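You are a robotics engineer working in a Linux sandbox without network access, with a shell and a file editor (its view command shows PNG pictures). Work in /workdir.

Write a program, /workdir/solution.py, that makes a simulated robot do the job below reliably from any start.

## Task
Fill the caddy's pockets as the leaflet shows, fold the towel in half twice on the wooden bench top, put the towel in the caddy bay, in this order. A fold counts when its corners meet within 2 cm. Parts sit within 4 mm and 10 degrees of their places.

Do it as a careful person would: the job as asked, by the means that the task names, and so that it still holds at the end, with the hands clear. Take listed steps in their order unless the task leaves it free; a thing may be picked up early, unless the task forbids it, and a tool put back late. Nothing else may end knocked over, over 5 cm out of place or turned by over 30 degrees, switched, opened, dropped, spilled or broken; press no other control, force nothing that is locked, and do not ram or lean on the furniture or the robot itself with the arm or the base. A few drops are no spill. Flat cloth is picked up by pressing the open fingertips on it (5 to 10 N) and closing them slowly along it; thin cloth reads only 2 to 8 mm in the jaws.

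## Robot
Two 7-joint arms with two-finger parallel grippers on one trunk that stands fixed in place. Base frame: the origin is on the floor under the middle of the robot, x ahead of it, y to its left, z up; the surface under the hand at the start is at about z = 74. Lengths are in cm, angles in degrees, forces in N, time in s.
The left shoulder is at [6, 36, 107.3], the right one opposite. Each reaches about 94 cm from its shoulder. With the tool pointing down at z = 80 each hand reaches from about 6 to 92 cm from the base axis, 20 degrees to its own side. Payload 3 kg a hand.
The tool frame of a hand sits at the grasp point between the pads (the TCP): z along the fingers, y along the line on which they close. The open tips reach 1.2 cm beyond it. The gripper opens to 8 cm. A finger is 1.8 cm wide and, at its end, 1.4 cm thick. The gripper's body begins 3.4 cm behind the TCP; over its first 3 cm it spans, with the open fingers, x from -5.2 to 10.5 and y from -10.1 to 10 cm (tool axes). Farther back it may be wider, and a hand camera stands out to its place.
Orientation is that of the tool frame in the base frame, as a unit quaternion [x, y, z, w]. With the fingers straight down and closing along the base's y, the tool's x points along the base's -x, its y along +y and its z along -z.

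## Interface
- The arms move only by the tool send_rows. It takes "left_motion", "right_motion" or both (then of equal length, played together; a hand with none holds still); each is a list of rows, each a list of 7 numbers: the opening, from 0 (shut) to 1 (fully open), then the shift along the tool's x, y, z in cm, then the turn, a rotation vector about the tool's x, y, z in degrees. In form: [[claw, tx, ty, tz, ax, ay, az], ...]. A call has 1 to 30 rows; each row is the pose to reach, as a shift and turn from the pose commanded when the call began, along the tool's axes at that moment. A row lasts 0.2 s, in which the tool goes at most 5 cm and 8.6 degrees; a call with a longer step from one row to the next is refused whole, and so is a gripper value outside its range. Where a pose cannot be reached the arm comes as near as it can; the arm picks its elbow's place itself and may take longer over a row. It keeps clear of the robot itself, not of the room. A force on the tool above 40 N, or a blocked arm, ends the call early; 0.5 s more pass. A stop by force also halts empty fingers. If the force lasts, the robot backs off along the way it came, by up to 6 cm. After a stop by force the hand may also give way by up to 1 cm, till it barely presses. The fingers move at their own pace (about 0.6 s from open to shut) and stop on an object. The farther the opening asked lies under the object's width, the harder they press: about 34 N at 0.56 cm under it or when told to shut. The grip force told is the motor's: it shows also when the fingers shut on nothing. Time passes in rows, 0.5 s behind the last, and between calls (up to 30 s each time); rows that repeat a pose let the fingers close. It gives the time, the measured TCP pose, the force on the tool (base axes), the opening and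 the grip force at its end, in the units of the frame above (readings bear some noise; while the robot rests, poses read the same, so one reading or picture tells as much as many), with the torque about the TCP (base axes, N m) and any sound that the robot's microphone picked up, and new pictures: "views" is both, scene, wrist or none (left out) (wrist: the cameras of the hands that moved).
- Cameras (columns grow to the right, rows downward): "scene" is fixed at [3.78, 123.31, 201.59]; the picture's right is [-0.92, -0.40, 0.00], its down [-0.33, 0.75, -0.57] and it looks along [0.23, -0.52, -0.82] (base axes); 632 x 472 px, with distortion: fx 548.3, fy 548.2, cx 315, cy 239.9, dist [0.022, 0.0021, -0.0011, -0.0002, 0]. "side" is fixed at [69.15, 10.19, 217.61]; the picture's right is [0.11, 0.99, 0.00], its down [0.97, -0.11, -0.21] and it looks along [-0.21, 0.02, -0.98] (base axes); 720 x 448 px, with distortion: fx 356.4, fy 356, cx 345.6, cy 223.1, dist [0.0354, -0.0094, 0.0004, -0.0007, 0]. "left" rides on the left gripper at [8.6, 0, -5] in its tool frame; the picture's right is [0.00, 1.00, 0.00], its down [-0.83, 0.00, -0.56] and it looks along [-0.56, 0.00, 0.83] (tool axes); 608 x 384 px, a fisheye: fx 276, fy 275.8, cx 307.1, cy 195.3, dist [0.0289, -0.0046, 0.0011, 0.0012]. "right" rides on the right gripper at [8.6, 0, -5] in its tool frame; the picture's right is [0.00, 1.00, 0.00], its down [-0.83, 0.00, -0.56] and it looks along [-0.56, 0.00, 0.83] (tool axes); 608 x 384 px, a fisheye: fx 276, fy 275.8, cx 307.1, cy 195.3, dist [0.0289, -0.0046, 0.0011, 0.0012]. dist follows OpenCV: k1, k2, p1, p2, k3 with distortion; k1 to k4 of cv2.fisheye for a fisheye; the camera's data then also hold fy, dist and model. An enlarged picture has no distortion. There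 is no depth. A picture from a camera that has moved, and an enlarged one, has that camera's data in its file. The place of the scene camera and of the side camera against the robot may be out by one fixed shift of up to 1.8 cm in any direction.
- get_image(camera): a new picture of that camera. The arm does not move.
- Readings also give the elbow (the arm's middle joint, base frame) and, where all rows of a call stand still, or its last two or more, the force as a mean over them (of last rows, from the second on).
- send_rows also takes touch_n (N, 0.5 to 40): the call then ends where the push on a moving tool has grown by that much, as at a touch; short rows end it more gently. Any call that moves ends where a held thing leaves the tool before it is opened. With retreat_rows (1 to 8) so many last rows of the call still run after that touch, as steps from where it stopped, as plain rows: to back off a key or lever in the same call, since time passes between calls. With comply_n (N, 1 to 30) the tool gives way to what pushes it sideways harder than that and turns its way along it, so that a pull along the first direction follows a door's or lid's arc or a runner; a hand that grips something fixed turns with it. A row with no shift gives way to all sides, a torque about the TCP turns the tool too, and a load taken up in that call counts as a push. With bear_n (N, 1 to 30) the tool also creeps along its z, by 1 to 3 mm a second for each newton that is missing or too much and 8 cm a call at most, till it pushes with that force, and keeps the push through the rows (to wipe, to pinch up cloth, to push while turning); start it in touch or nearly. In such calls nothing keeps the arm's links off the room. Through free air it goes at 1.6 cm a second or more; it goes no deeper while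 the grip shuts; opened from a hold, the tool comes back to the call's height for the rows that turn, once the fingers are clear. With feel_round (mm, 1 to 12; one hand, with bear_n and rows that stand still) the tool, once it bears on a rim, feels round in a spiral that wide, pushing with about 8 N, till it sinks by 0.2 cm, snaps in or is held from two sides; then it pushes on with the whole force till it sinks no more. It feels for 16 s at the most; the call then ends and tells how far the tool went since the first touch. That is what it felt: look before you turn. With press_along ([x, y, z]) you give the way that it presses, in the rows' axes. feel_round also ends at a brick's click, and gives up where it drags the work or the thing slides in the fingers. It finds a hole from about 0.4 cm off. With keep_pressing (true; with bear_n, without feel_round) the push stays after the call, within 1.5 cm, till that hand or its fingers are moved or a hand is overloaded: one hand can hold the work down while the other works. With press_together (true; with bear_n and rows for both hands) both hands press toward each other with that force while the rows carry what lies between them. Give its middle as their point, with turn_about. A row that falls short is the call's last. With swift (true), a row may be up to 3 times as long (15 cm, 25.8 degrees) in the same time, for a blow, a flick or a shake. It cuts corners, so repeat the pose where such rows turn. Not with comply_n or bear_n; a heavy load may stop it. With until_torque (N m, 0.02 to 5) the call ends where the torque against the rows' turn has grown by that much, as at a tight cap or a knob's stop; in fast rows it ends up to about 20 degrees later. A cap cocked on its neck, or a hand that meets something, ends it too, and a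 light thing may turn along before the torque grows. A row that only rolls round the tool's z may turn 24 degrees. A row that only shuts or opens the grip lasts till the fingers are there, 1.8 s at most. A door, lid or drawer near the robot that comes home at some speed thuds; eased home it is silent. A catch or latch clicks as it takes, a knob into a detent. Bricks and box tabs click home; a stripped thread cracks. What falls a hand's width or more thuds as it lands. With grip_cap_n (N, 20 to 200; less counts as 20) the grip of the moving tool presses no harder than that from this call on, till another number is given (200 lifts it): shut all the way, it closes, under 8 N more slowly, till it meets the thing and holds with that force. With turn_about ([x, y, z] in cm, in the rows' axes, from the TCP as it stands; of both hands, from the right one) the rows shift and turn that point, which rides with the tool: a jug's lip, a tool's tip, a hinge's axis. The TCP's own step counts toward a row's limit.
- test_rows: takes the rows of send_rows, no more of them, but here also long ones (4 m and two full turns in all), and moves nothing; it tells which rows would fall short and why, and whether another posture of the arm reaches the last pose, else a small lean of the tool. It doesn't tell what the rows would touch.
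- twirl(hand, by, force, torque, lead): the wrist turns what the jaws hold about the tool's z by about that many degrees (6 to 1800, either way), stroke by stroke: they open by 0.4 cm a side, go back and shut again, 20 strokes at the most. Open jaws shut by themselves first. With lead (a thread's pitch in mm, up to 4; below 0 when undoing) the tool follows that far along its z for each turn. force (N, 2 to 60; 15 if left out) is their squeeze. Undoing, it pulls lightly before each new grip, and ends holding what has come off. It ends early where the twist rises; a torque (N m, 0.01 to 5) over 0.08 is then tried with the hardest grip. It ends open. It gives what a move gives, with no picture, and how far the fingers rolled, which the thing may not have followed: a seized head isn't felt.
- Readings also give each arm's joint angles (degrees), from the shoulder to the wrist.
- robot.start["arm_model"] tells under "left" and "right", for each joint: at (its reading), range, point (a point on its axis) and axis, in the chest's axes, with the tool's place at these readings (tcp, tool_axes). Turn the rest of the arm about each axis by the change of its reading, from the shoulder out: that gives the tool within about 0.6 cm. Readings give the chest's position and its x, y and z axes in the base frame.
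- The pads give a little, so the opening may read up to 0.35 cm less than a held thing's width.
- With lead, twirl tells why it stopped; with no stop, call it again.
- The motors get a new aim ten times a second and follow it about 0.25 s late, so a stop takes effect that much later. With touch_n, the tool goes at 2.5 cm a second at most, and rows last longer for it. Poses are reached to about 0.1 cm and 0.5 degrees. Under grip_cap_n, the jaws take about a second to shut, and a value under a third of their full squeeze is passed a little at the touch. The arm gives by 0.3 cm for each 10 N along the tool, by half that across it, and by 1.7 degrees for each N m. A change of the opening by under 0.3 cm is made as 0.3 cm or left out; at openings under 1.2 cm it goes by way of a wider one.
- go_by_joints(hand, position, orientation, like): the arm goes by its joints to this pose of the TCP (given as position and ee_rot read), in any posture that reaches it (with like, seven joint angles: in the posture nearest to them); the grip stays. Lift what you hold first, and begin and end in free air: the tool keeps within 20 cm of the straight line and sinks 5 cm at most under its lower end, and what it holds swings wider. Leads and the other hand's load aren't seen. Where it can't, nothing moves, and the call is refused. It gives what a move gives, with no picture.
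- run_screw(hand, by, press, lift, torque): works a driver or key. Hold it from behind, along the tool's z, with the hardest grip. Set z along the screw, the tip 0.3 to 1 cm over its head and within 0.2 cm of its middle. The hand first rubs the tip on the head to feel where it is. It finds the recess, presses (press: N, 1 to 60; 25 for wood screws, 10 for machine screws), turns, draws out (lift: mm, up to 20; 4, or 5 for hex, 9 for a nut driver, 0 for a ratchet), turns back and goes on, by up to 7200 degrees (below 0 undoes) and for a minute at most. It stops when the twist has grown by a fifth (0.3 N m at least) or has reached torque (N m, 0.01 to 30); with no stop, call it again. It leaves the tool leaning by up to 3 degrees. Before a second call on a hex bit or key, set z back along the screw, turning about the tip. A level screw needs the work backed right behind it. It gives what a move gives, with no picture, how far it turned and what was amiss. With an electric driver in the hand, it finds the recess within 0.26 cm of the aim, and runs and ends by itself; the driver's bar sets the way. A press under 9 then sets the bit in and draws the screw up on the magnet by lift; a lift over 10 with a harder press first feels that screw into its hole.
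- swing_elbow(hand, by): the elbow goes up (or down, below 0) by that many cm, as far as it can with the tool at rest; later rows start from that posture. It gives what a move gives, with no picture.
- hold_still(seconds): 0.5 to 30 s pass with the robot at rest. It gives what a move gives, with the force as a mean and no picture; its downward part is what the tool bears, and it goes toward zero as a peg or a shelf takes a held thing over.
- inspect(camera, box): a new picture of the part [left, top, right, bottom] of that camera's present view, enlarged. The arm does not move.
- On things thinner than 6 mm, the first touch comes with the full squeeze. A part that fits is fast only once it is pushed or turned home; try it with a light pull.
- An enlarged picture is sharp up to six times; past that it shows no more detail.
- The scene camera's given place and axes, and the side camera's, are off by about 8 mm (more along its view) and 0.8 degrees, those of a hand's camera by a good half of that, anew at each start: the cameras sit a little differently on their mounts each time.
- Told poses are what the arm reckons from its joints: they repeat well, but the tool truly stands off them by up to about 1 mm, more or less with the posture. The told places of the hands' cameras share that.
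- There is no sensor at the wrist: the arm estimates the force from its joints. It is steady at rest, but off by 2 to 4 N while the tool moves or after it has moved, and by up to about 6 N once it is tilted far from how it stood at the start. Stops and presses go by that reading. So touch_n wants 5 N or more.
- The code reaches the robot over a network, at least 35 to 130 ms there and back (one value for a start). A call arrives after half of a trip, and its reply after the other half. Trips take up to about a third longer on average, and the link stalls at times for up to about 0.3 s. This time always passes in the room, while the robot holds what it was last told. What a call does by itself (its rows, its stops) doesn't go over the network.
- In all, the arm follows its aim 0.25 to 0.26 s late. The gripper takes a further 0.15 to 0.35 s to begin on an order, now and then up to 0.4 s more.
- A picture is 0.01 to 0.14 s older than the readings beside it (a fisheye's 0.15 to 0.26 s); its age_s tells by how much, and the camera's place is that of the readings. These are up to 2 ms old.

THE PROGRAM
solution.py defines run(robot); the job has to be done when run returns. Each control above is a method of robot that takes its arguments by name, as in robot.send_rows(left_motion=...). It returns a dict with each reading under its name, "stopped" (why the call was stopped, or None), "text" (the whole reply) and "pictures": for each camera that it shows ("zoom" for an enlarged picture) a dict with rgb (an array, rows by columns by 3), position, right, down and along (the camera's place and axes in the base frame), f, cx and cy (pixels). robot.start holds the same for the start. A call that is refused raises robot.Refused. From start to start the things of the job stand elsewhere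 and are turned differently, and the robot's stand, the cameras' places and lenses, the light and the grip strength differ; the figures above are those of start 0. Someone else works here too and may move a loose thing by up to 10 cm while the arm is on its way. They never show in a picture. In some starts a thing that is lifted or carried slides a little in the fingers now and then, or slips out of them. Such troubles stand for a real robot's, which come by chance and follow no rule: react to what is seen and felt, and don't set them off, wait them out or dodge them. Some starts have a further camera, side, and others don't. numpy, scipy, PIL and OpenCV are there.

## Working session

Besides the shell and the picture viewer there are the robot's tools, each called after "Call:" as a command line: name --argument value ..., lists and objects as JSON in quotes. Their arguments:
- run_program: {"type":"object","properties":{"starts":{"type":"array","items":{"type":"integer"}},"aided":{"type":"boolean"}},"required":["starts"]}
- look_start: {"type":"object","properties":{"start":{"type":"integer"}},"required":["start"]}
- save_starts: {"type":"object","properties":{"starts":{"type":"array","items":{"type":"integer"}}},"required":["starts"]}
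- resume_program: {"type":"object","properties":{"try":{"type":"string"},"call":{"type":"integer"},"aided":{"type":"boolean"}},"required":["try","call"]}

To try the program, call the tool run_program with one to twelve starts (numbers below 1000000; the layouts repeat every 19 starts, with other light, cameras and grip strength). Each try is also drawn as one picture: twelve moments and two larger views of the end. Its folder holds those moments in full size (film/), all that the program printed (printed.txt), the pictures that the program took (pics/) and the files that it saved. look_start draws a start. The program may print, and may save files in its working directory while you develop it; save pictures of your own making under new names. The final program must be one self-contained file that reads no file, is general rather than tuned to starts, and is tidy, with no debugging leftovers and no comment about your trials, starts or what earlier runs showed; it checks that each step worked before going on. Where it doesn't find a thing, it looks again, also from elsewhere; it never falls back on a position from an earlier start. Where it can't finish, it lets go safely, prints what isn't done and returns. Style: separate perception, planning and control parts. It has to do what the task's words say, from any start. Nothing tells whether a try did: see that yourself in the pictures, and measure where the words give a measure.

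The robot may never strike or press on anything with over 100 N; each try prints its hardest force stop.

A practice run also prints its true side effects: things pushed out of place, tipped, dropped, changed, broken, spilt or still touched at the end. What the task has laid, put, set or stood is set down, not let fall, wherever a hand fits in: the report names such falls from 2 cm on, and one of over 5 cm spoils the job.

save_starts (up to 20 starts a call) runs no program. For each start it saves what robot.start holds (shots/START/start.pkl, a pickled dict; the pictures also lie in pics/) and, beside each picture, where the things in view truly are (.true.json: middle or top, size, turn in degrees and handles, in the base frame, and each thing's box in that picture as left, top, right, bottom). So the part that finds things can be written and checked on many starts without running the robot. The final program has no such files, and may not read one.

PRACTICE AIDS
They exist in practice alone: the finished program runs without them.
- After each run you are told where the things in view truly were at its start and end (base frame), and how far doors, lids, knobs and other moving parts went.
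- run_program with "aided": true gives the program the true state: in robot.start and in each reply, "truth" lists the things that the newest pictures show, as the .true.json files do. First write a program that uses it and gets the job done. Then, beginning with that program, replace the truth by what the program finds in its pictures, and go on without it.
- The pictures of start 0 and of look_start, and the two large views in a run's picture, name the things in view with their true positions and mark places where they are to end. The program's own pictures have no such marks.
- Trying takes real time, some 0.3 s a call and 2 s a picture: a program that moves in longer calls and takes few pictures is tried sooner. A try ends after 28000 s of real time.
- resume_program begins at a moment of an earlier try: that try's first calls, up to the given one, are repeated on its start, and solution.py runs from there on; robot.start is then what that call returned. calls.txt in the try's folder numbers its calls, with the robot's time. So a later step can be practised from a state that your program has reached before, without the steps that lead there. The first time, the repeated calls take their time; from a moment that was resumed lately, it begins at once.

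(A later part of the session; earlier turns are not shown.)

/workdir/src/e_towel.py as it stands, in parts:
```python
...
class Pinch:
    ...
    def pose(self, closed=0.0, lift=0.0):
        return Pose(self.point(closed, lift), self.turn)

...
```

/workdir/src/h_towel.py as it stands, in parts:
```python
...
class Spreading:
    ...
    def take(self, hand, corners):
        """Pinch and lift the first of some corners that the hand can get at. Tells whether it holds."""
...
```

```bash
cd /workdir && cat > lp.py <<'E'
import sys,re,glob
for s in sys.argv[2:]:
    print('==',s)
    for l in open(f'runs/{sys.argv[1]}_start{s}/log.txt'):
        l=l.rstrip()
        if 'PARTS' in l: print(l); break
        if not l.startswith('[') or re.search(r'\] +(fits|caddy|hover|gripped)',l): continue
        l=re.sub(r'the commanded pose.*? r \[','r [',l); l=re.sub(r' mount .*','',l); l=re.sub(r' grip [\d.]+ take.*? w ',' w ',l); l=re.sub(r'<\[[^>]*> moved','moved',l) if 'examined' in l else l
        l=l.replace('stopped in row','stop').replace('(right hand): ','').replace('the force on the tool','F')
        print(l[:135])
E
python lp.py 103 1081 | sed -n '62,250p'
```

```text
[990]    SHORT [[1.11, 18.19]] [<[ 33.33 -26.87  86.62] yaw 141.1 z [ 0.15 -0.12 -0.98]>] ight_joint angles: [-122.8, 25.6, 125.0, 173.
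[993] examined cell [ 37.56 -30.42  75.03] T90 q0.92 moved [ 0.15 17.11] | err [ 0.06 -0.03 -0.07] T90.0/90 y179.8
[998]    out of reach <[ 36.53 -29.58  75.66] yaw 140.8 z [ 0.21 -0.17 -0.96]> from <[ 34.15 -27.56  86.92] yaw 158.6 z [ 0.1  -0.04 -0
[999]    out of reach <[ 37.   -29.97  75.63] yaw 140.8 z [ 0.32 -0.26 -0.91]> from <[ 34.15 -27.56  86.92] yaw 158.6 z [ 0.1  -0.04 -0
[999]    out of reach <[ 35.17 -28.47  75.66] yaw 140.8 z [ 0.21 -0.17 -0.96]> from <[ 34.15 -27.56  86.92] yaw 158.6 z [ 0.1  -0.04 -0
[1000]    out of reach <[ 35.1  -28.42  75.63] yaw 140.8 z [ 0.32 -0.26 -0.91]> from <[ 34.15 -27.56  86.92] yaw 158.6 z [ 0.1  -0.04 -
[1000]    out of reach <[ 37.54 -30.41  75.63] yaw 140.8 z [ 0.32 -0.26 -0.91]> from <[ 34.15 -27.56  86.92] yaw 158.6 z [ 0.1  -0.04 -
[1007]    out of reach <[ 37.48 -30.36  75.68] yaw 140.8 z [ 0. -0. -1.]> from <[ 34.15 -27.56  86.92] yaw 158.6 z [ 0.1  -0.04 -0.99]>
[1009]    out of reach <[ 37.48 -30.36  75.68] yaw -39.2 z [ 0. -0. -1.]> from <[ 34.15 -27.56  86.92] yaw 158.6 z [ 0.1  -0.04 -0.99]>
[1011]    out of reach <[ 38.04 -37.25  75.69] yaw -100.0 z [ 0.  0. -1.]> from <[ 34.15 -27.56  86.92] yaw 158.6 z [ 0.1  -0.04 -0.99]
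[1012]    out of reach <[ 38.12 -37.28  75.69] yaw -120.0 z [ 0.  0. -1.]> from <[ 34.15 -27.56  86.92] yaw 158.6 z [ 0.1  -0.04 -0.99]
[1012] plan cell ASIDE w 2.08 open 3.88
[1030] held [-0.1  -0.02 -0.08] pitch 0.0 q0.93 w1.99 | err [-0.07  0.14 -0.02] T89.8/89 y-66.7
[1052] examined cell [ 45.   -30.44  75.04] T90 q0.93 moved [0.05 0.34] | err [-0.    0.16  0.04] T90.0/90 y-0.1
[1057] plan cell ASIDE w 2.08 open 3.88
[1084]    SHORT [[0.69, 4.27]] [<[ 45.62 -30.5   80.06] yaw 180.0 z [-0.96 -0.   -0.28]>]  0.82, -0.01, -0.573] | right_wrist_force: [-
[1088] held [-0.01 -0.05 -0.02] pitch 0.0 q0.36 w1.99 | err [-0.06  0.05  0.08] T4.2/4 y-125.1
[1091]    554.2 stop 1 F passed its limit at 45 N (the readings are from after the r [ 46.2  -30.42  80.55] F[1.  0.9 3.1] w1.99 [[0.97
[1094]    555.5 stop 1 F changed by as much as was asked; r [ 46.08 -30.51  80.35] F[ 0.  -0.5 -0.3] w1.99 [[1.68, 5.87]]
[1122] examined cell [ 45.97 -30.59  77.45] T0 q0.84 moved [ 0.97 26.5 ] | err [-0.03  0.01 -0.06] T0.0/0 y-146.5
[1124] plan motor HOME w 3.6 open 5.4
[1150] FAILED motor
[1205] survey <[50.34  5.79 74.  ] yaw -6.8 z [0. 0. 1.]>
[1226] plan motor HOME w 3.6 open 5.4
[1256] held [ 0.03 -0.67  0.02] pitch 0.0 q0.28 w2.97 | err [-6.21 26.79  6.95] T0.3/0 y-76.8
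[1262] held [0.   0.01 0.01] pitch -0.0 q0.18 w2.97 | err [-7.09 27.06  3.25] T0.3/0 y-75.7
[1268]    648.2 stop 7 F changed by as much as was asked; r [51.06 -4.37 79.38] F[ 0.6 -0.7  0.2] w2.94 [[0.66, 0.38]]
[1268] seat short 0.66 [ 0.05 -0.    0.66] [ 0.6 -0.7  0.2]
[1273] placed motor [0.03 0.55 0.  ] q0.11 | err [-7.13 27.53  0.6 ] T0.0/0 y138.0
[1273] FAILED motor
[1315] survey <[50.33  5.63 74.  ] yaw -7.0 z [0. 0. 1.]>
[1329] plan motor HOME w 3.6 open 5.4
[1351] held [ 0.05  0.07 -0.03] pitch -0.0 q0.73 w3.58 | err [-0.06 -0.1   0.  ] T0.1/0 y-93.1
[1354]    SHORT [[1.54, 0.38]] [<[51.72 -4.66 81.37] yaw -120.0 z [-0. -0. -1.]>] st_force: [-2.6, 2.4, 34.9] | right_moment: [0.1, 0.1
[1357] held [ 0.02 -0.15 -0.16] pitch -0.0 q0.64 w3.58 | err [ 0.02 -0.17 -0.04] T0.4/4 y-93.1
[1359]    698.5 stop 1 F passed its limit at 44 N (the readings are from after the r [52.02 -4.36 82.53] F[-1.7  0.5  1.3] w3.56 [[1.69
[1361]    699.7 stop 3 F changed by as much as was asked; r [51.98 -4.39 82.54] F[-0.4  0.3 -0.3] w3.56 [[4.05, 0.72]]
[1396] FEEL motor depth 4.03 went [ 0.07  0.02 -0.04] ['stops so far: 2, the hardest at 45 N']
[1396] seat short 3.99 [0.45 0.26 3.99] [0.32 0.64 6.08]
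[1398]    SHORT [[1.27, 0.88]] [<[51.6  -4.63 81.21] yaw -119.7 z [-0. -0. -1.]>] _force: [-2.0, 1.4, 34.9] | right_moment: [0.04, 0.27
[1402] held [-0.01  0.07 -0.  ] pitch -0.0 q0.18 w3.56 | err [ 0.02 -0.12 -0.47] T0.7/5 y-94.3
[1404]    719.2 stop 1 F passed its limit at 42 N (the readings are from after the r [52.05 -4.61 82.46] F[0.3 0.7 4. ] w3.58 [[1.62, 0
[1406]    720.3 stop 2 F changed by as much as was asked; r [52.03 -4.6  82.47] F[ 0.1 -0.7  0.3] w3.58 [[3.99, 0.79]]
[1444] FEEL motor depth 3.96 went [ 0.03  0.04 -0.01] ['stops so far: 3, the hardest at 45 N']
[1444] seat short 3.95 [0.5  0.08 3.95] [0.09 0.98 6.21]
[1447]    SHORT [[1.24, 0.97]] [<[51.56 -4.64 81.21] yaw -119.8 z [-0. -0. -1.]>] st_force: [-0.3, 1.3, 33.6] | right_moment: [0.14, 0.
[1450] held [-0.01  0.02  0.  ] pitch -0.0 q0.15 w3.56 | err [-0.01 -0.2  -0.5 ] T0.7/5 y-95.1
[1453]    739.8 stop 1 F passed its limit at 44 N (the readings are from after the r [51.98 -4.71 82.49] F[-0.8  0.6  4.7] w3.56 [[1.64
[1455]    740.9 stop 3 F changed by as much as was asked; r [51.95 -4.69 82.5 ] F[-0.8  0.2  0.3] w3.56 [[4.01, 0.95]]
[1493] FEEL motor depth 3.99 went [ 0.06 -0.11 -0.02] ['stops so far: 4, the hardest at 45 N']
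[1493] seat short 3.97 [ 0.46 -0.14  3.97] [0.14 0.87 6.38]
[1495]    SHORT [[1.0, 0.91]] [<[51.55 -4.66 81.51] yaw -119.7 z [-0. -0. -1.]>] _wrist_force: [4.2, -2.6, 27.8] | right_moment: [0.21,
[1501]    SHORT [[1.2, 0.64]] [<[ 56.97 -36.4   84.99] yaw -120.0 z [-0. -0. -1.]>] force: [-1.0, 1.2, -1.5] | right_moment: [-0.12, 0.
[1504] held [-0.01  0.05 -0.  ] pitch -0.0 q0.17 w3.56 | err [-0.09 -0.1  -0.49] T0.6/6 y-94.3
[1530] examined motor [ 56.88 -36.51  76.6 ] T0 q0.41 moved [0.12 0.17] | err [-0.02 -0.01  0.  ] T0.0/0 y-94.8
[1537] plan motor HOME w 3.6 open 5.4
[1558] held [ 0.03 -0.06 -0.06] pitch -0.0 q0.66 w3.53 | err [ 0.03 -0.14  0.  ] T0.3/0 y-103.9
[1561]    SHORT [[1.58, 0.64]] [<[51.51 -4.71 81.34] yaw -120.0 z [-0. -0. -1.]>] ht_wrist_force: [-4.7, 1.2, 35.7] | right_moment: [-0
[1565] held [ 0.01  0.02 -0.15] pitch 0.0 q0.76 w3.5 | err [ 0.03 -0.17 -0.  ] T0.6/3 y-100.8
[1568]    799.1 stop 1 F passed its limit at 44 N (the readings are from after the r [51.9  -4.67 82.49] F[ 0.1 -0.4 -0.4] w3.53 [[1.64
[1570]    800.2 stop 2 F changed by as much as was asked; r [51.91 -4.66 82.49] F[ 0.1  0.5 -1.5] w3.53 [[4.02, 0.84]]
[1615] FEEL motor depth 4.01 went [ 0.03  0.05 -0.01] ['stops so far: 5, the hardest at 45 N']
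[1615] seat short 4.0 [0.36 0.1  4.  ] [0.54 0.63 5.79]
[1617]    SHORT [[1.22, 1.17]] [<[51.58 -4.71 81.18] yaw -120.0 z [ 0.  0. -1.]>] _wrist_force: [-1.6, -1.6, 33.8] | right_moment: [-0.
[1621] held [-0.01 -0.03  0.  ] pitch -0.0 q0.18 w3.53 | err [-0.01 -0.14 -0.51] T0.3/3 y-101.8
[1624]    819.7 stop 1 F passed its limit at 60 N (the readings are from after the r [51.98 -4.62 82.59] F[ 0.5  1.  -0.8] w3.53 [[1.77
[1626]    820.8 stop 3 F changed by as much as was asked; r [51.93 -4.6  82.49] F[-0.8  0.  -0.1] w3.53 [[4.03, 0.82]]
[1666] FEEL motor depth 4.01 went [-0.02  0.02 -0.02] ['stops so far: 6, the hardest at 60 N']
[1666] seat short 3.99 [0.37 0.15 3.99] [-0.32  0.43  6.07]
[1669]    SHORT [[1.24, 1.2]] [<[51.54 -4.73 81.18] yaw -119.5 z [ 0.  0. -1.]>] ht_wrist_force: [-0.8, 0.0, 32.2] | right_moment: [0.0
[1674] held [-0.01 -0.08  0.  ] pitch -0.0 q0.19 w3.53 | err [ 0.05 -0.23 -0.49] T0.8/3 y-101.6
[1677]    840.3 stop 1 F passed its limit at 44 N (the readings are from after the r [51.9  -4.63 82.47] F[-0.1  1.   4.3] w3.53 [[1.63
[1679]    841.5 stop 2 F changed by as much as was asked; r [51.87 -4.61 82.48] F[0.2 0.3 0.2] w3.53 [[4.01, 1.39]]
[1722] FEEL motor depth 4.0 went [-0.06  0.1  -0.03] ['stops so far: 7, the hardest at 60 N']
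[1722] seat short 3.97 [0.26 0.21 3.97] [0.25 0.61 5.92]
[1724]    SHORT [[0.98, 0.88]] [<[51.55 -4.72 81.48] yaw -119.8 z [ 0.  0. -1.]>] ist_force: [1.4, 1.8, 25.9] | right_moment: [-0.14, 0
[1730]    SHORT [[1.07, 0.72]] [<[ 56.98 -36.45  84.95] yaw -120.0 z [ 0.  0. -1.]>] .5, 1.6, -0.9] | right_moment: [-0.02, 0.02, 0.09]
[1732] held [-0.14 -0.   -0.13] pitch -0.0 q0.37 w3.53 | err [ 0.09  0.04 -0.37] T0.6/4 y-101.6
[1757] examined motor [ 56.87 -36.73  76.6 ] T0 q0.38 moved [ 0.27 51.46] | err [-0.03 -0.03  0.  ] T0.0/0 y-152.5
[1757] FAILED motor
[1814] survey <[50.35  5.64 74.  ] yaw -6.9 z [0. 0. 1.]>
[1816] plan motor HOME w 3.6 open 5.4
[1858] held [ 0.06  0.01 -0.05] pitch -0.0 q0.66 w3.53 | err [-0.03 -0.15 -0.  ] T0.4/1 y-121.9
[1861]    SHORT [[1.52, 0.82]] [<[51.64 -4.67 81.35] yaw -120.0 z [-0. -0. -1.]>] wrist_force: [-3.9, 0.8, 37.6] | right_moment: [0.02,
[1865] held [-0.   -0.03 -0.21] pitch 0.0 q0.74 w3.53 | err [-0.03 -0.15  0.02] T0.8/2 y-122.9
[1867]    943.7 stop 1 F passed its limit at 42 N (the readings are from after the r [51.97 -4.58 82.66] F[ 1.2 -0.3  0.1] w3.5 [[1.86,
[1870]    944.8 stop 2 F changed by as much as was asked; r [51.96 -4.58 82.67] F[ 0.7 -0.1 -1.4] w3.53 [[4.24, 0.49]]
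[1907] FEEL motor depth 4.23 went [0.06 0.07 0.  ] ['stops so far: 8, the hardest at 60 N']
[1907] seat short 4.23 [0.4  0.18 4.23] [0.32 0.18 5.87]
[1910]    SHORT [[1.33, 1.04]] [<[51.62 -4.69 81.14] yaw -119.8 z [ 0.  0. -1.]>] t_force: [-1.4, 1.1, 37.2] | right_moment: [0.03, 0.3
[1914] held [-0.08 -0.14 -0.1 ] pitch -0.0 q0.36 w3.53 | err [ 0.12 -0.13 -0.31] T0.6/5 y-123.9
[1916]    964.5 stop 1 F passed its limit at 42 N (the readings are from after the r [52.04 -4.5  82.48] F[0.4 0.7 3.8] w3.53 [[1.84, 1
[1919]    965.6 stop 2 F changed by as much as was asked; r [52.02 -4.49 82.49] F[-0.1 -0.2  0.2] w3.53 [[4.19, 1.05]]
[1962] FEEL motor depth 4.15 went [-0.22 -0.25 -0.01] ['stops so far: 9, the hardest at 60 N']
[1962] seat short 4.14 [0.31 0.   4.14] [0.46 0.65 6.24]
[1966]    983.9 stop 2 F passed its limit at 40 N (the readings are from after the r [51.68 -4.58 82.49] F[-1.6 -0.6  4.4] w3.53 [[1.47
[1970] held [-0.08 -0.   -0.07] pitch -0.0 q0.32 w3.53 | err [ 0.17 -0.07 -0.28] T0.4/6 y-123.5
[1973]    985.5 stop 1 F passed its limit at 47 N (the readings are from after the r [51.79 -4.69 82.49] F[-0.6 -0.2  6.2] w3.53 [[1.87
[1975]    986.6 stop 2 F changed by as much as was asked; r [51.78 -4.7  82.5 ] F[-0.6 -0.7  3.6] w3.53 [[4.25, 0.96]]
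[2014] FEEL motor depth 4.23 went [ 0.03 -0.05 -0.03] ['stops so far: 11, the hardest at 60 N']
[2014] seat short 4.2 [0.42 0.04 4.2 ] [-0.04  0.33  6.22]
[2016]    SHORT [[1.21, 0.94]] [<[51.39 -4.79 81.27] yaw -119.9 z [ 0.  0. -1.]>] st_force: [6.2, 3.2, 30.4] | right_moment: [0.07, 0.0
[2023]    SHORT [[1.26, 0.82]] [<[ 59.31 -32.01  84.75] yaw -120.0 z [ 0.  0. -1.]>] 2.2, 1.2, -0.1] | right_moment: [0.04, -0.16, -0.1
[2026] held [0.03 0.03 0.03] pitch 0.0 q0.39 w3.53 | err [ 0.05  0.08 -0.27] T0.8/7 y-123.8
[2051] examined motor [ 59.02 -32.21  76.6 ] T0 q0.40 moved [0.53 1.93] | err [-0.08 -0.01  0.  ] T0.0/0 y-122.1
[2052] plan motor HOME w 3.6 open 5.4
[2073]    1039.0 stop 4 the held thing left the tool; r [ 57.6  -27.04  85.23] F[-0.8 -0.1  0.2] w0.0 [[23.06, 10.97]]
[2073] FAILED motor
[2140] survey <[50.39  5.65 74.  ] yaw -7.1 z [0. 0. 1.]>
[2142] plan motor HOME w 3.6 open 5.4
[2175] FAILED motor
[2219] survey <[50.34  5.65 74.  ] yaw -7.0 z [0. 0. 1.]>
[2234] plan motor HOME w 3.6 open 5.4
[2257] held [ 0.16  0.01 -0.06] pitch -0.0 q0.67 w3.58 | err [-0.05 -0.14  0.07] T0.1/0 y-138.7
[2269] held [ 0.04  0.02 -0.06] pitch -0.0 q0.67 w3.58 | err [-0.11 -0.15  0.08] T0.3/1 y-138.4
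[2282] held [ 0.01 -0.02 -0.03] pitch -0.0 q0.69 w3.58 | err [-0.08 -0.18  0.09] T0.3/0 y-138.0
[2298] held [0.02 0.01 0.02] pitch -0.0 q0.66 w3.58 | err [-0.05 -0.16  0.09] T0.3/1 y-138.0
[2312]    1149.8 stop 3 F changed by as much as was asked; r [46.14  7.02 80.66] F[-0.1  0.4 -0.2] w3.58 [[2.09, 0.25]]
[2374] FEEL motor depth 2.08 went [-0.07  0.1   0.  ] ['stops so far: 11, the hardest at 60 N']
[2374] seat short 2.08 [-0.15  0.17  2.08] [-0.04  0.04  6.92]
[2380] held [-0.   -0.03  0.01] pitch -0.0 q0.62 w3.58 | err [-0.14 -0.2   0.09] T0.0/0 y-138.8
[2390]    1171.7 stop 3 F changed by as much as was asked; r [43.96  9.85 80.67] F[-0.7  0.9 -0.6] w3.58 [[2.09, 0.29]]
[2435] FEEL motor depth 2.09 went [-0.02  0.12 -0.01] ['stops so far: 11, the hardest at 60 N']
[2435] seat short 2.08 [0.   0.18 2.08] [ 0.21 -0.73  6.51]
[2441] held [-0.01 -0.   -0.02] pitch -0.0 q0.54 w3.58 | err [-0.05 -0.19  0.11] T0.2/0 y-138.9
[2453]    1194.1 stop 3 F changed by as much as was asked; r [41.81 12.67 80.71] F[ 0.3 -1.9 -0.7] w3.58 [[2.15, 0.56]]
[2497] FEEL motor depth 2.15 went [ 0.05  0.15 -0.04] ['stops so far: 11, the hardest at 60 N']
[2497] seat short 2.11 [0.07 0.12 2.11] [-0.52 -0.69  6.71]
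[2511] held [ 0.03 -0.    0.04] pitch -0.0 q0.80 w3.58 | err [-0.19 -0.1   0.06] T0.2/0 y-138.1
[2540] examined motor [ 60.14 -36.33  76.6 ] T0 q0.38 moved [0.22 2.1 ] | err [-0.06  0.07  0.  ] T0.0/0 y-136.9
[2540] FAILED motor
[2582] survey <[41.61 25.78 74.  ] yaw -24.7 z [0. 0. 1.]>
[2593] plan fuse case HOME w 2.26 open 4.06
[2616] held [-0.03  0.    0.07] pitch 0.0 q0.79 w2.21 | err [-0.05 -0.03 -0.03] T0.1/1 y0.4
[2622] held [-0.05 -0.04  0.01] pitch -0.0 q0.80 w2.21 | err [-0.03 -0.02 -0.07] T0.1/1 y0.4
[2628] seat short -0.05 [-0.    0.02 -0.05] [-0.8  0.5 -0.3]
[2633] placed fuse case [-0.13 -0.1   0.  ] q0.79 | err [-0.04 -0.16  0.  ] T0.0/0 y0.6
[2652] examined grease pot [ 54.03 -23.8   75.66] T90 q0.81 moved [ 0.27 44.94] | err [-0.07  0.13  0.06] T90.0/90 y179.7
[2656]    out of reach <[61.59  1.71 78.28] yaw -160.0 z [-0.9  -0.33 -0.28]> from <[ 53.23 -18.19  87.29] yaw 99.4 z [ 0.03 -0.19 -0.9
[2657]    out of reach <[61.62  1.5  78.28] yaw 180.0 z [-0.96  0.   -0.28]> from <[ 53.23 -18.19  87.29] yaw 99.4 z [ 0.03 -0.19 -0.98
[2657] plan grease pot ASIDE w 3.34 open 5.14
[2696] held [ 0.07 -0.03  0.08] pitch 0.0 q0.45 w3.11 | err [-0.04 -0.01  0.1 ] T0.3/1 y-144.1
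[2701]    1326.2 stop 3 F changed by as much as was asked; r [ 43.39 -43.69  78.93] F[0.5 0.1 2.4] w3.05 [[0.74, 0.31]]
[2726] examined grease pot [ 43.52 -42.65  76.5 ] T0 q0.76 moved [0.35 6.51] | err [-0.08  0.05 -0.02] T0.0/0 y-139.5
[2732] plan grease pot HOME w 3.34 open 5.14
[2760] held [-0.04  0.03  0.08] pitch -0.0 q0.78 w3.11 | err [-0.12 -0.06 -0.11] T0.2/0 y-15.8
[2767] held [ 0.   -0.04  0.06] pitch -0.0 q0.76 w3.11 | err [-0.1  -0.04 -0.12] T0.4/0 y-15.2
[2773] seat short -0.0 [-0.01  0.05 -0.  ] [0.5 0.1 0.3]
[2779] placed grease pot [-0.18 -0.03  0.  ] q0.67 | err [-0.23 -0.1  -0.03] T0.0/0 y-128.7
[2781] plan servo HOME w 5.4 open 7.2
[2802] held [ 0.06 -0.05  0.03] pitch 0.0 q0.72 w5.29 | err [-0.17 -0.05 -0.07] T0.5/1 y-0.6
[2809] held [-0.01  0.04 -0.02] pitch -0.0 q0.72 w5.29 | err [-0.14  0.03 -0.13] T0.3/1 y-0.5
[2814] seat short 0.02 [-0.03  0.    0.02] [ 0.5 -0.1  0.3]
[2819] placed servo [-0.13  0.05  0.  ] q0.63 | err [-0.21 -0.01 -0.04] T0.0/0 y-0.3
[2850] survey <[41.58 25.74 74.  ] yaw -24.7 z [0. 0. 1.]>
[2873] examined battery pack [48.66 11.13 78.27] T68 q0.78 moved [0.24 3.54] | err [-0.12 -0.02 -0.21] T68.0/68 y0.3
[2880] plan battery pack ASIDE w 2.0 open 2.6
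[2903] held [ 0.02 -0.04  0.09] pitch -0.0 q0.91 w1.99 | err [-0.06  0.09 -0.1 ] T0.1/1 y-0.1
[2933] examined battery pack [61.9   5.03 77.3 ] T0 q0.86 moved [0.11 0.08] | err [-0.1  -0.07  0.  ] T0.0/0 y0.1
[2937] plan battery pack HOME w 2.0 open 3.8
[2957] held [-0.01  0.07  0.05] pitch 0.0 q0.76 w1.99 | err [-0.16 -0.06 -0.01] T0.3/1 y0.8
[2964] held [ 0.02 -0.04 -0.01] pitch 0.0 q0.78 w1.99 | err [-0.14 -0.09 -0.12] T0.2/0 y0.8
[2970] seat short 0.01 [-0.02 -0.05  0.01] [ 0.6 -0.1  0.5]
[2976] placed battery pack [-0.09 -0.25  0.  ] q0.91 | err [-0.16 -0.29  0.  ] T0.0/0 y0.2
[2981] plan cell HOME w 2.08 open 3.88
[3005] held [0.01 0.03 0.14] pitch -0.0 q0.97 w2.02 | err [-0.16 -0.02 -0.19] T0.3/0 y-94.1
[3012] held [-0.02  0.01 -0.  ] pitch -0.0 q0.96 w2.02 | err [-0.05 -0.05 -0.17] T0.5/0 y-94.1
[3018] seat short -0.02 [ 0.03  0.06 -0.02] [-0.3  0.4  0.6]
[3023] placed cell [-0.1  -0.06  0.  ] q0.77 | err [-0.16 -0.18 -0.06] T0.0/0 y76.5
[3028] plan motor HOME w 3.6 open 5.4
[3053] held [0.05 0.01 0.01] pitch -0.0 q0.60 w3.58 | err [-0.29  0.01 -0.07] T0.0/0 y-135.9
[3056]    SHORT [[1.62, 0.53]] [<[39.71 15.39 81.41] yaw 180.0 z [-0.  0. -1.]>] orce: [-3.1, -6.1, 32.9] | right_moment: [-0.39, -0.01
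[3060] held [-0.04 -0.05 -0.04] pitch 0.0 q0.63 w3.58 | err [-0.25 -0.1  -0.07] T0.5/2 y-135.9
[3063]    1529.2 stop 1 F passed its limit at 44 N (the readings are from after the r [40.04 15.74 82.52] F[-0.5 -1.8  4.5] w3.58 [[1.5
[3065]    1530.4 stop 3 F changed by as much as was asked; r [40.03 15.71 82.54] F[ 0.8 -0.3  0.6] w3.58 [[3.9, 0.65]]
[3107] FEEL motor depth 3.87 went [ 0.08  0.15 -0.04] ['stops so far: 12, the hardest at 60 N']
[3107] seat short 3.83 [0.45 0.42 3.83] [ 0.75 -0.04  6.43]
[3109]    SHORT [[1.11, 0.86]] [<[39.66 15.44 81.37] yaw -179.8 z [ 0.  0. -1.]>] t_force: [0.9, -2.2, 27.2] | right_moment: [-0.21, 0.
[3113] held [-0.02 -0.48 -0.02] pitch -0.0 q0.10 w3.58 | err [-0.21 -0.54 -0.6 ] T0.2/3 y-136.0
[3116]    1550.0 stop 1 F passed its limit at 51 N (the readings are from after the r [39.93 15.66 82.33] F[-0.2 -0.6  5.6] w3.58 [[1.3
[3119]    1551.1 stop 2 F changed by as much as was asked; r [39.91 15.68 82.35] F[ 1.1  1.  -0.5] w3.58 [[3.7, 0.62]]
[3162] FEEL motor depth 3.68 went [ 0.08  0.04 -0.02] ['stops so far: 13, the hardest at 60 N']
[3162] seat short 3.66 [0.36 0.27 3.66] [0.98 0.63 6.06]
[3165]    SHORT [[0.97, 1.25]] [<[39.63 15.45 81.37] yaw -179.9 z [ 0.  0. -1.]>] force: [1.2, -1.8, 24.0] | right_moment: [-0.23, 0.25
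[3169] held [-0.   -0.05 -0.01] pitch -0.0 q0.06 w3.58 | err [-0.14 -0.12 -0.77] T0.5/4 y-135.7
[3172]    1570.7 stop 1 F passed its limit at 44 N (the readings are from after the r [39.92 15.66 82.37] F[0.7 0.3 2.7] w3.58 [[1.36, 
[3175]    1571.8 stop 2 F changed by as much as was asked; r [39.9  15.67 82.38] F[ 0.1  0.8 -0.2] w3.58 [[3.73, 1.03]]
[3219] FEEL motor depth 3.71 went [-0.04  0.13 -0.06] ['stops so far: 14, the hardest at 60 N']
[3219] seat short 3.65 [0.27 0.34 3.65] [1.05 0.66 7.06]
```

```bash
cd /workdir && for s in 1073 1092 1065 1066 1071 1074 1075 1076 1078 1079 1080; do echo $s $(grep -E "PARTS|RESULT" runs/103_start$s/log.txt | tr '\n' ' ' | cut -c1-150) FAILS $(grep -c -E "FAILED|NO MOVE" runs/103_start$s/log.txt) slips $(grep -c "held thing left" runs/103_start$s/log.txt); done; grep -E "motor|survey|FAILED|NO MOVE" runs/103_start1071/log.txt | cut -c1-150 | head -40; echo; grep -E "motor|survey|FAILED|NO MOVE" runs/103_start1075/log.txt | cut -c1-150 | head -50;  echo; grep -E "cell|survey|FAILED|NO MOVE" runs/103_start1066/log.txt | cut -c1-150 | head -50
```

```text
1073 [875] PARTS [] 408.3 [3255] RESULT ['the towel does not lie neatly folded in the bay'] 1083.0 FAILS 1 slips 0
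1092 [838] PARTS [] 383.7 [3198] RESULT ['the towel does not lie neatly folded in the bay'] 1058.1 FAILS 1 slips 1
1065 [918] PARTS [] 405.6 [3253] RESULT ['the towel does not lie neatly folded in the bay'] 1129.7 FAILS 2 slips 1
1066 [835] PARTS ['the cell is not in its pocket'] 371.7 [3237] RESULT ['the cell is not in its pocket', 'the towel does not lie neatly folded in the bay'] FAILS 1 slips 0
1071 [1531] PARTS ['the motor is not in its pocket'] 802.3 [3712] RESULT ['the motor is not in its pocket'] 1461.4 FAILS 16 slips 0
1074 [866] PARTS [] 383.4 [2065] RESULT [] 772.8 FAILS 0 slips 0
1075 [2255] PARTS ['the motor is not in its pocket'] 1226.4 [3578] RESULT ['the motor is not in its pocket'] 1675.3 FAILS 12 slips 0
1076 [700] PARTS [] 264.2 [2656] RESULT [] 860.8 FAILS 0 slips 0
1078 [666] PARTS [] 283.3 [2069] RESULT [] 703.3 FAILS 1 slips 0
1079 [604] PARTS [] 257.1 [1868] RESULT [] 652.0 FAILS 1 slips 0
1080 [680] PARTS [] 291.1 [2388] RESULT [] 814.5 FAILS 1 slips 1
[108] survey <[50.66  9.13 74.  ] yaw -0.3 z [0. 0. 1.]> mount [-0.22 -0.   -0.56 -0.01  0.    0.01] 
[412] survey <[50.64  9.18 74.  ] yaw -0.3 z [0. 0. 1.]> mount [-0.22 -0.   -0.56 -0.01  0.    0.01] 
[466] survey <[50.71  9.21 74.  ] yaw -0.3 z [0. 0. 1.]> mount [-0.22 -0.   -0.56 -0.01  0.    0.01] 
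    motor [ 63.25 -58.26  76.6 ] T0 y44 q0.44 
[482] plan motor HOME grip 0.07 take 0.70 leave 0.32 <[0.  0.  4.1] yaw 180.0 z [ 0.  0. -1.]> w 3.6 open 4.6 
[490] FAILED motor
[528] survey <[50.62  9.18 74.  ] yaw -0.3 z [0. 0. 1.]> mount [-0.22 -0.   -0.56 -0.01  0.    0.01] 
    motor [ 62.95 -57.98  76.6 ] T0 y53 q0.43 
[537] plan motor HOME grip 0.07 take 0.70 leave 0.31 <[0.  0.  4.1] yaw 180.0 z [ 0.  0. -1.]> w 3.6 open 4.6 
[544] FAILED motor
[583] survey <[50.68  9.2  74.  ] yaw -0.4 z [0. 0. 1.]> mount [-0.22 -0.   -0.56 -0.01  0.    0.01] 
    motor [ 63.   -58.06  76.6 ] T0 y64 q0.44 
[584] plan motor HOME grip 0.07 take 0.70 leave 0.31 <[0.  0.  4.1] yaw 180.0 z [ 0.  0. -1.]> w 3.6 open 4.6 
[597] FAILED motor
[635] survey <[50.68  9.19 74.  ] yaw -0.4 z [0. 0. 1.]> mount [-0.22 -0.   -0.56 -0.01  0.    0.01] 
    motor [ 62.85 -57.98  76.6 ] T0 y104 q0.44 
[643] plan motor HOME grip 0.07 take 0.44 leave 0.31 <[0.  0.  4.1] yaw 180.0 z [ 0.  0. -1.]> w 3.6 open 5.4 
[648] FAILED motor
[684] survey <[50.79  9.13 74.  ] yaw -0.7 z [0. 0. 1.]> mount [-0.22 -0.   -0.56 -0.01  0.    0.01] 
    motor [ 62.88 -57.69  76.6 ] T0 y126 q0.44 
[686] plan motor HOME grip 0.07 take 0.70 leave 0.31 <[0.  0.  4.1] yaw 180.0 z [ 0.  0. -1.]> w 3.6 open 4.6 
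[697] FAILED motor
[732] survey <[50.68  9.17 74.  ] yaw -0.5 z [0. 0. 1.]> mount [-0.22 -0.   -0.56 -0.01  0.    0.01] 
    motor [ 63.09 -57.99  76.6 ] T0 y96 q0.43 
[735] plan motor HOME grip 0.07 take 0.70 leave 0.31 <[0.  0.  4.1] yaw 180.0 z [ 0.  0. -1.]> w 3.6 open 4.6 
[747] FAILED motor
[781] survey <[50.64  9.16 74.  ] yaw -0.4 z [0. 0. 1.]> mount [-0.22 -0.   -0.56 -0.01  0.    0.01] 
    motor [ 62.99 -57.95  76.6 ] T0 y73 q0.44 
[782] plan motor HOME grip 0.07 take 0.70 leave 0.31 <[0.  0.  4.1] yaw 180.0 z [ 0.  0. -1.]> w 3.6 open 4.6 
[793] FAILED motor
[832] survey <[50.68  9.16 74.  ] yaw -0.4 z [0. 0. 1.]> mount [-0.22 -0.   -0.56 -0.01  0.    0.01] 
    motor [ 62.89 -57.8   76.6 ] T0 y60 q0.44 
[834] plan motor HOME grip 0.07 take 0.70 leave 0.31 <[0.  0.  4.1] yaw 180.0 z [ 0.  0. -1.]> w 3.6 open 4.6 
[847] FAILED motor
[885] survey <[50.64  9.17 74.  ] yaw -0.5 z [0. 0. 1.]> mount [-0.22 -0.   -0.56 -0.01  0.    0.01] 
    motor [ 63.   -58.23  76.6 ] T0 y73 q0.45 
[1127] survey <[50.7   9.08 74.  ] yaw -0.4 z [0. 0. 1.]> mount [-0.22 -0.   -0.56 -0.01  0.    0.01] 
    motor [ 63.15 -58.48  76.6 ] T0 y41 q0.45 
[1128] plan motor HOME grip 0.07 take 0.70 leave 0.31 <[0.  0.  4.1] yaw 180.0 z [ 0.  0. -1.]> w 3.6 open 4.6 
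[1139] FAILED motor

[117] survey <[50.51  9.03 74.  ] yaw -0.0 z [0. 0. 1.]> mount [-0.92 -0.29 -0.52 -0.01  0.    0.  ] 
    motor [ 49.64 -22.84  75.8 ] T90 y-5 q0.58  
[472] examined motor [ 49.6  -22.81  75.8 ] T90 q0.64 <[ 49.82 -20.22  75.8 ] yaw -5.0 z [-0.09 -1.    0.  ]> moved [ 0.06 43.39] | err [-0.07  0.09 -
[482] plan motor ASIDE grip 0.09 take 1.49 leave 2.23 <[0.  0.  4.3] yaw 180.0 z [-0.91  0.   -0.41]> w 3.6 open 5.4 
[550] examined motor [ 46.12 -29.47  76.6 ] T0 q0.47 <[ 46.12 -29.47  74.  ] yaw -34.3 z [-0. -0.  1.]> moved [0.13 5.73] | err [0.02 0.03 0.  ] T0.0/
[558] plan motor HOME grip 0.07 take 0.39 leave 0.31 <[0.  0.  4.1] yaw 180.0 z [ 0.  0. -1.]> w 3.6 open 5.4 
[603] placed motor [-0.1   0.07  0.  ] q0.14 | err [-0.1  -0.13  0.  ] T0.0/0 y-121.2
[603] FAILED motor
[650] survey <[50.6   9.11 74.  ] yaw -0.5 z [0. 0. 1.]> mount [-0.92 -0.29 -0.52 -0.01  0.    0.  ] 
[703] survey <[50.59  9.19 74.  ] yaw -0.5 z [0. 0. 1.]> mount [-0.92 -0.29 -0.52 -0.01  0.    0.  ] 
[753] survey <[50.57  9.26 74.  ] yaw -0.4 z [0. 0. 1.]> mount [-0.92 -0.29 -0.52 -0.01  0.    0.  ] 
    motor [ 63.45 -58.25  76.6 ] T0 y-22 q0.42  
[765] plan motor HOME grip 0.07 take 0.45 leave 0.32 <[0.  0.  4.1] yaw 180.0 z [ 0.  0. -1.]> w 3.6 open 5.4 
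[771] FAILED motor
[816] survey <[50.59  9.2  74.  ] yaw -0.6 z [0. 0. 1.]> mount [-0.92 -0.29 -0.52 -0.01  0.    0.  ] 
[872] survey <[50.55  9.15 74.  ] yaw -0.6 z [0. 0. 1.]> mount [-0.92 -0.29 -0.52 -0.01  0.    0.  ] 
[931] survey <[50.59  9.21 74.  ] yaw -0.5 z [0. 0. 1.]> mount [-0.92 -0.29 -0.52 -0.01  0.    0.  ] 
    motor [ 62.81 -51.37  77.29] T10 y-15 q0.43  
[964] examined motor [ 63.01 -51.04  76.6 ] T0 q0.23 <[ 63.01 -51.04  74.  ] yaw 26.8 z [-0.  0.  1.]> moved [ 0.76 43.07] | err [ 10.01 -50.24  -0.6 
[964] FAILED motor
[1006] survey <[50.56  9.18 74.  ] yaw -0.7 z [0. 0. 1.]> mount [-0.92 -0.29 -0.52 -0.01  0.    0.  ] 
[1051] survey <[50.54  9.17 74.  ] yaw -0.6 z [0. 0. 1.]> mount [-0.92 -0.29 -0.52 -0.01  0.    0.  ] 
[1107] survey <[50.54  9.29 74.  ] yaw -0.4 z [0. 0. 1.]> mount [-0.92 -0.29 -0.52 -0.01  0.    0.  ] 
    motor [ 61.7  -55.46  77.11] T54 y50 q0.42  
[1142] examined motor [ 62.74 -57.35  78.2 ] T180 q0.61 <[ 62.74 -57.35  80.8 ] yaw -154.2 z [ 0.  0. -1.]> moved [  6.73 175.17] | err [  9.74 -56.55
[1143] NO MOVE motor
[1190] survey <[50.6   9.21 74.  ] yaw -0.6 z [0. 0. 1.]> mount [-0.92 -0.29 -0.52 -0.01  0.    0.  ] 
[1450] survey <[50.73  9.16 74.  ] yaw -1.4 z [0. 0. 1.]> mount [-0.92 -0.29 -0.52 -0.01  0.    0.  ] 
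[1497] survey <[50.58  9.12 74.  ] yaw -1.3 z [0. 0. 1.]> mount [-0.92 -0.29 -0.52 -0.01  0.    0.  ] 
[1543] survey <[50.66  9.22 74.  ] yaw -1.0 z [0. 0. 1.]> mount [-0.92 -0.29 -0.52 -0.01  0.    0.  ] 
    motor [ 63.57 -58.42  76.6 ] T0 y14 q0.40 
[1554] plan motor HOME grip 0.07 take 0.70 leave 0.32 <[0.  0.  4.1] yaw 180.0 z [ 0.  0. -1.]> w 3.6 open 4.6 
[1561] FAILED motor
[1603] survey <[50.7   9.16 74.  ] yaw -1.4 z [0. 0. 1.]> mount [-0.92 -0.29 -0.52 -0.01  0.    0.  ] 
    motor [ 60.14 -48.22  79.67] T13 y20 q0.36  
[1632] examined motor [ 62.42 -50.34  77.59] T55 q0.21 <[ 62.72 -48.24  76.09] yaw 6.8 z [-0.11 -0.81  0.57]> moved [ 3.19 47.39] | err [  9.33 -50.09
[1632] FAILED motor
[1664] survey <[50.73  9.19 74.  ] yaw -1.4 z [0. 0. 1.]> mount [-0.92 -0.29 -0.52 -0.01  0.    0.  ] 
    motor [ 62.81 -50.83  76.5 ] T41 y13 q0.56  
[1685] examined motor [ 63.21 -51.02  75.8 ] T90 q0.29 <[ 63.74 -48.47  75.8 ] yaw -11.8 z [-0.2  -0.98 -0.  ]> moved [ 1.65 54.93] | err [ 10.05 -50.
[1685] FAILED motor
[1717] survey <[50.77  9.15 74.  ] yaw -1.5 z [0. 0. 1.]> mount [-0.92 -0.29 -0.52 -0.01  0.    0.  ] 
    motor [ 63.26 -51.4   75.81] T50 y25 q0.52  
[1736] examined motor [ 62.66 -51.48  75.79] T90 q0.38 <[ 60.06 -51.63  75.79] yaw 93.4 z [ 1.    0.06 -0.  ]> moved [  4.39 103.26] | err [ 10.46 -50
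[1736] FAILED motor
[1772] survey <[50.77  9.12 74.  ] yaw -1.4 z [0. 0. 1.]> mount [-0.92 -0.29 -0.52 -0.01  0.    0.  ] 
[1811] survey <[50.72  9.17 74.  ] yaw -1.4 z [0. 0. 1.]> mount [-0.92 -0.29 -0.52 -0.01  0.    0.  ] 
[1851] survey <[50.85  9.2  74.  ] yaw -1.5 z [0. 0. 1.]> mount [-0.92 -0.29 -0.52 -0.01  0.    0.  ] 
    motor [ 62.73 -51.41  77.31] T9 y14 q0.44 
[1877] examined motor [ 62.67 -51.06  77.69] T7 q0.35 <[ 62.68 -50.76  75.11] yaw -30.8 z [-0.   -0.12  0.99]> moved [ 0.43 45.5 ] | err [  9.67 -50.2

[108] survey <[50.33  8.93 74.  ] yaw 0.2 z [0. 0. 1.]> mount [-0.18  0.23  0.47 -0.01  0.   -0.  ] 
    cell [ 63.05 -15.5   78.55] T0 y166 q0.67  
    cell [ 63.04 -11.07  78.55] T0 y-0 q0.65  
[187] plan cell HOME grip 0.09 take 0.39 leave 0.25 <[0.  0.  5.3] yaw 180.0 z [ 0.  0. -1.]> w 2.08 open 3.88 
[269] FEEL cell depth 1.84 went [-0.05 -0.04 -1.78] []
[276] placed cell [-0.23 -0.08  0.  ] q0.95 | err [-0.28 -0.34 -0.06] T0.0/0 y89.4
[280] plan cell HOME grip 0.22 take 0.39 leave 0.38 <[0.  0.  6.2] yaw 180.0 z [ 0.  0. -1.]> w 2.08 open 3.88 
[323] placed cell [ 0.06 -0.08  0.  ] q0.69 | err [ 0.13 -0.17 -0.06] T0.0/0 y-51.8
[653] survey <[50.53  9.15 74.  ] yaw -0.4 z [0. 0. 1.]> mount [-0.18  0.23  0.47 -0.01  0.   -0.  ] 
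    cell [58.36 -3.07 78.05] T0 y-110 q0.51 home 
    cell [58.41  0.93 78.05] T0 y-77 q0.48 home 
[686] FAILED grease pot
[720] survey <[50.59  9.12 74.  ] yaw -0.4 z [0. 0. 1.]> mount [-0.18  0.23  0.47 -0.01  0.   -0.  ] 
    cell [58.42 -2.99 78.05] T0 y-116 q0.50 home 
    cell [58.39  0.96 78.05] T0 y-87 q0.45 home 
[835] survey <[50.54  9.12 74.  ] yaw -0.6 z [0. 0. 1.]> mount [-0.18  0.23  0.47 -0.01  0.   -0.  ] 
    cell [58.41 -3.01 78.05] T0 y-143 q0.43 home 
    cell [58.73  0.89 77.36] T5 y-4 q0.43  
[835] PARTS ['the cell is not in its pocket'] 371.7
[3237] RESULT ['the cell is not in its pocket', 'the towel does not lie neatly folded in the bay'] 1110.2
```

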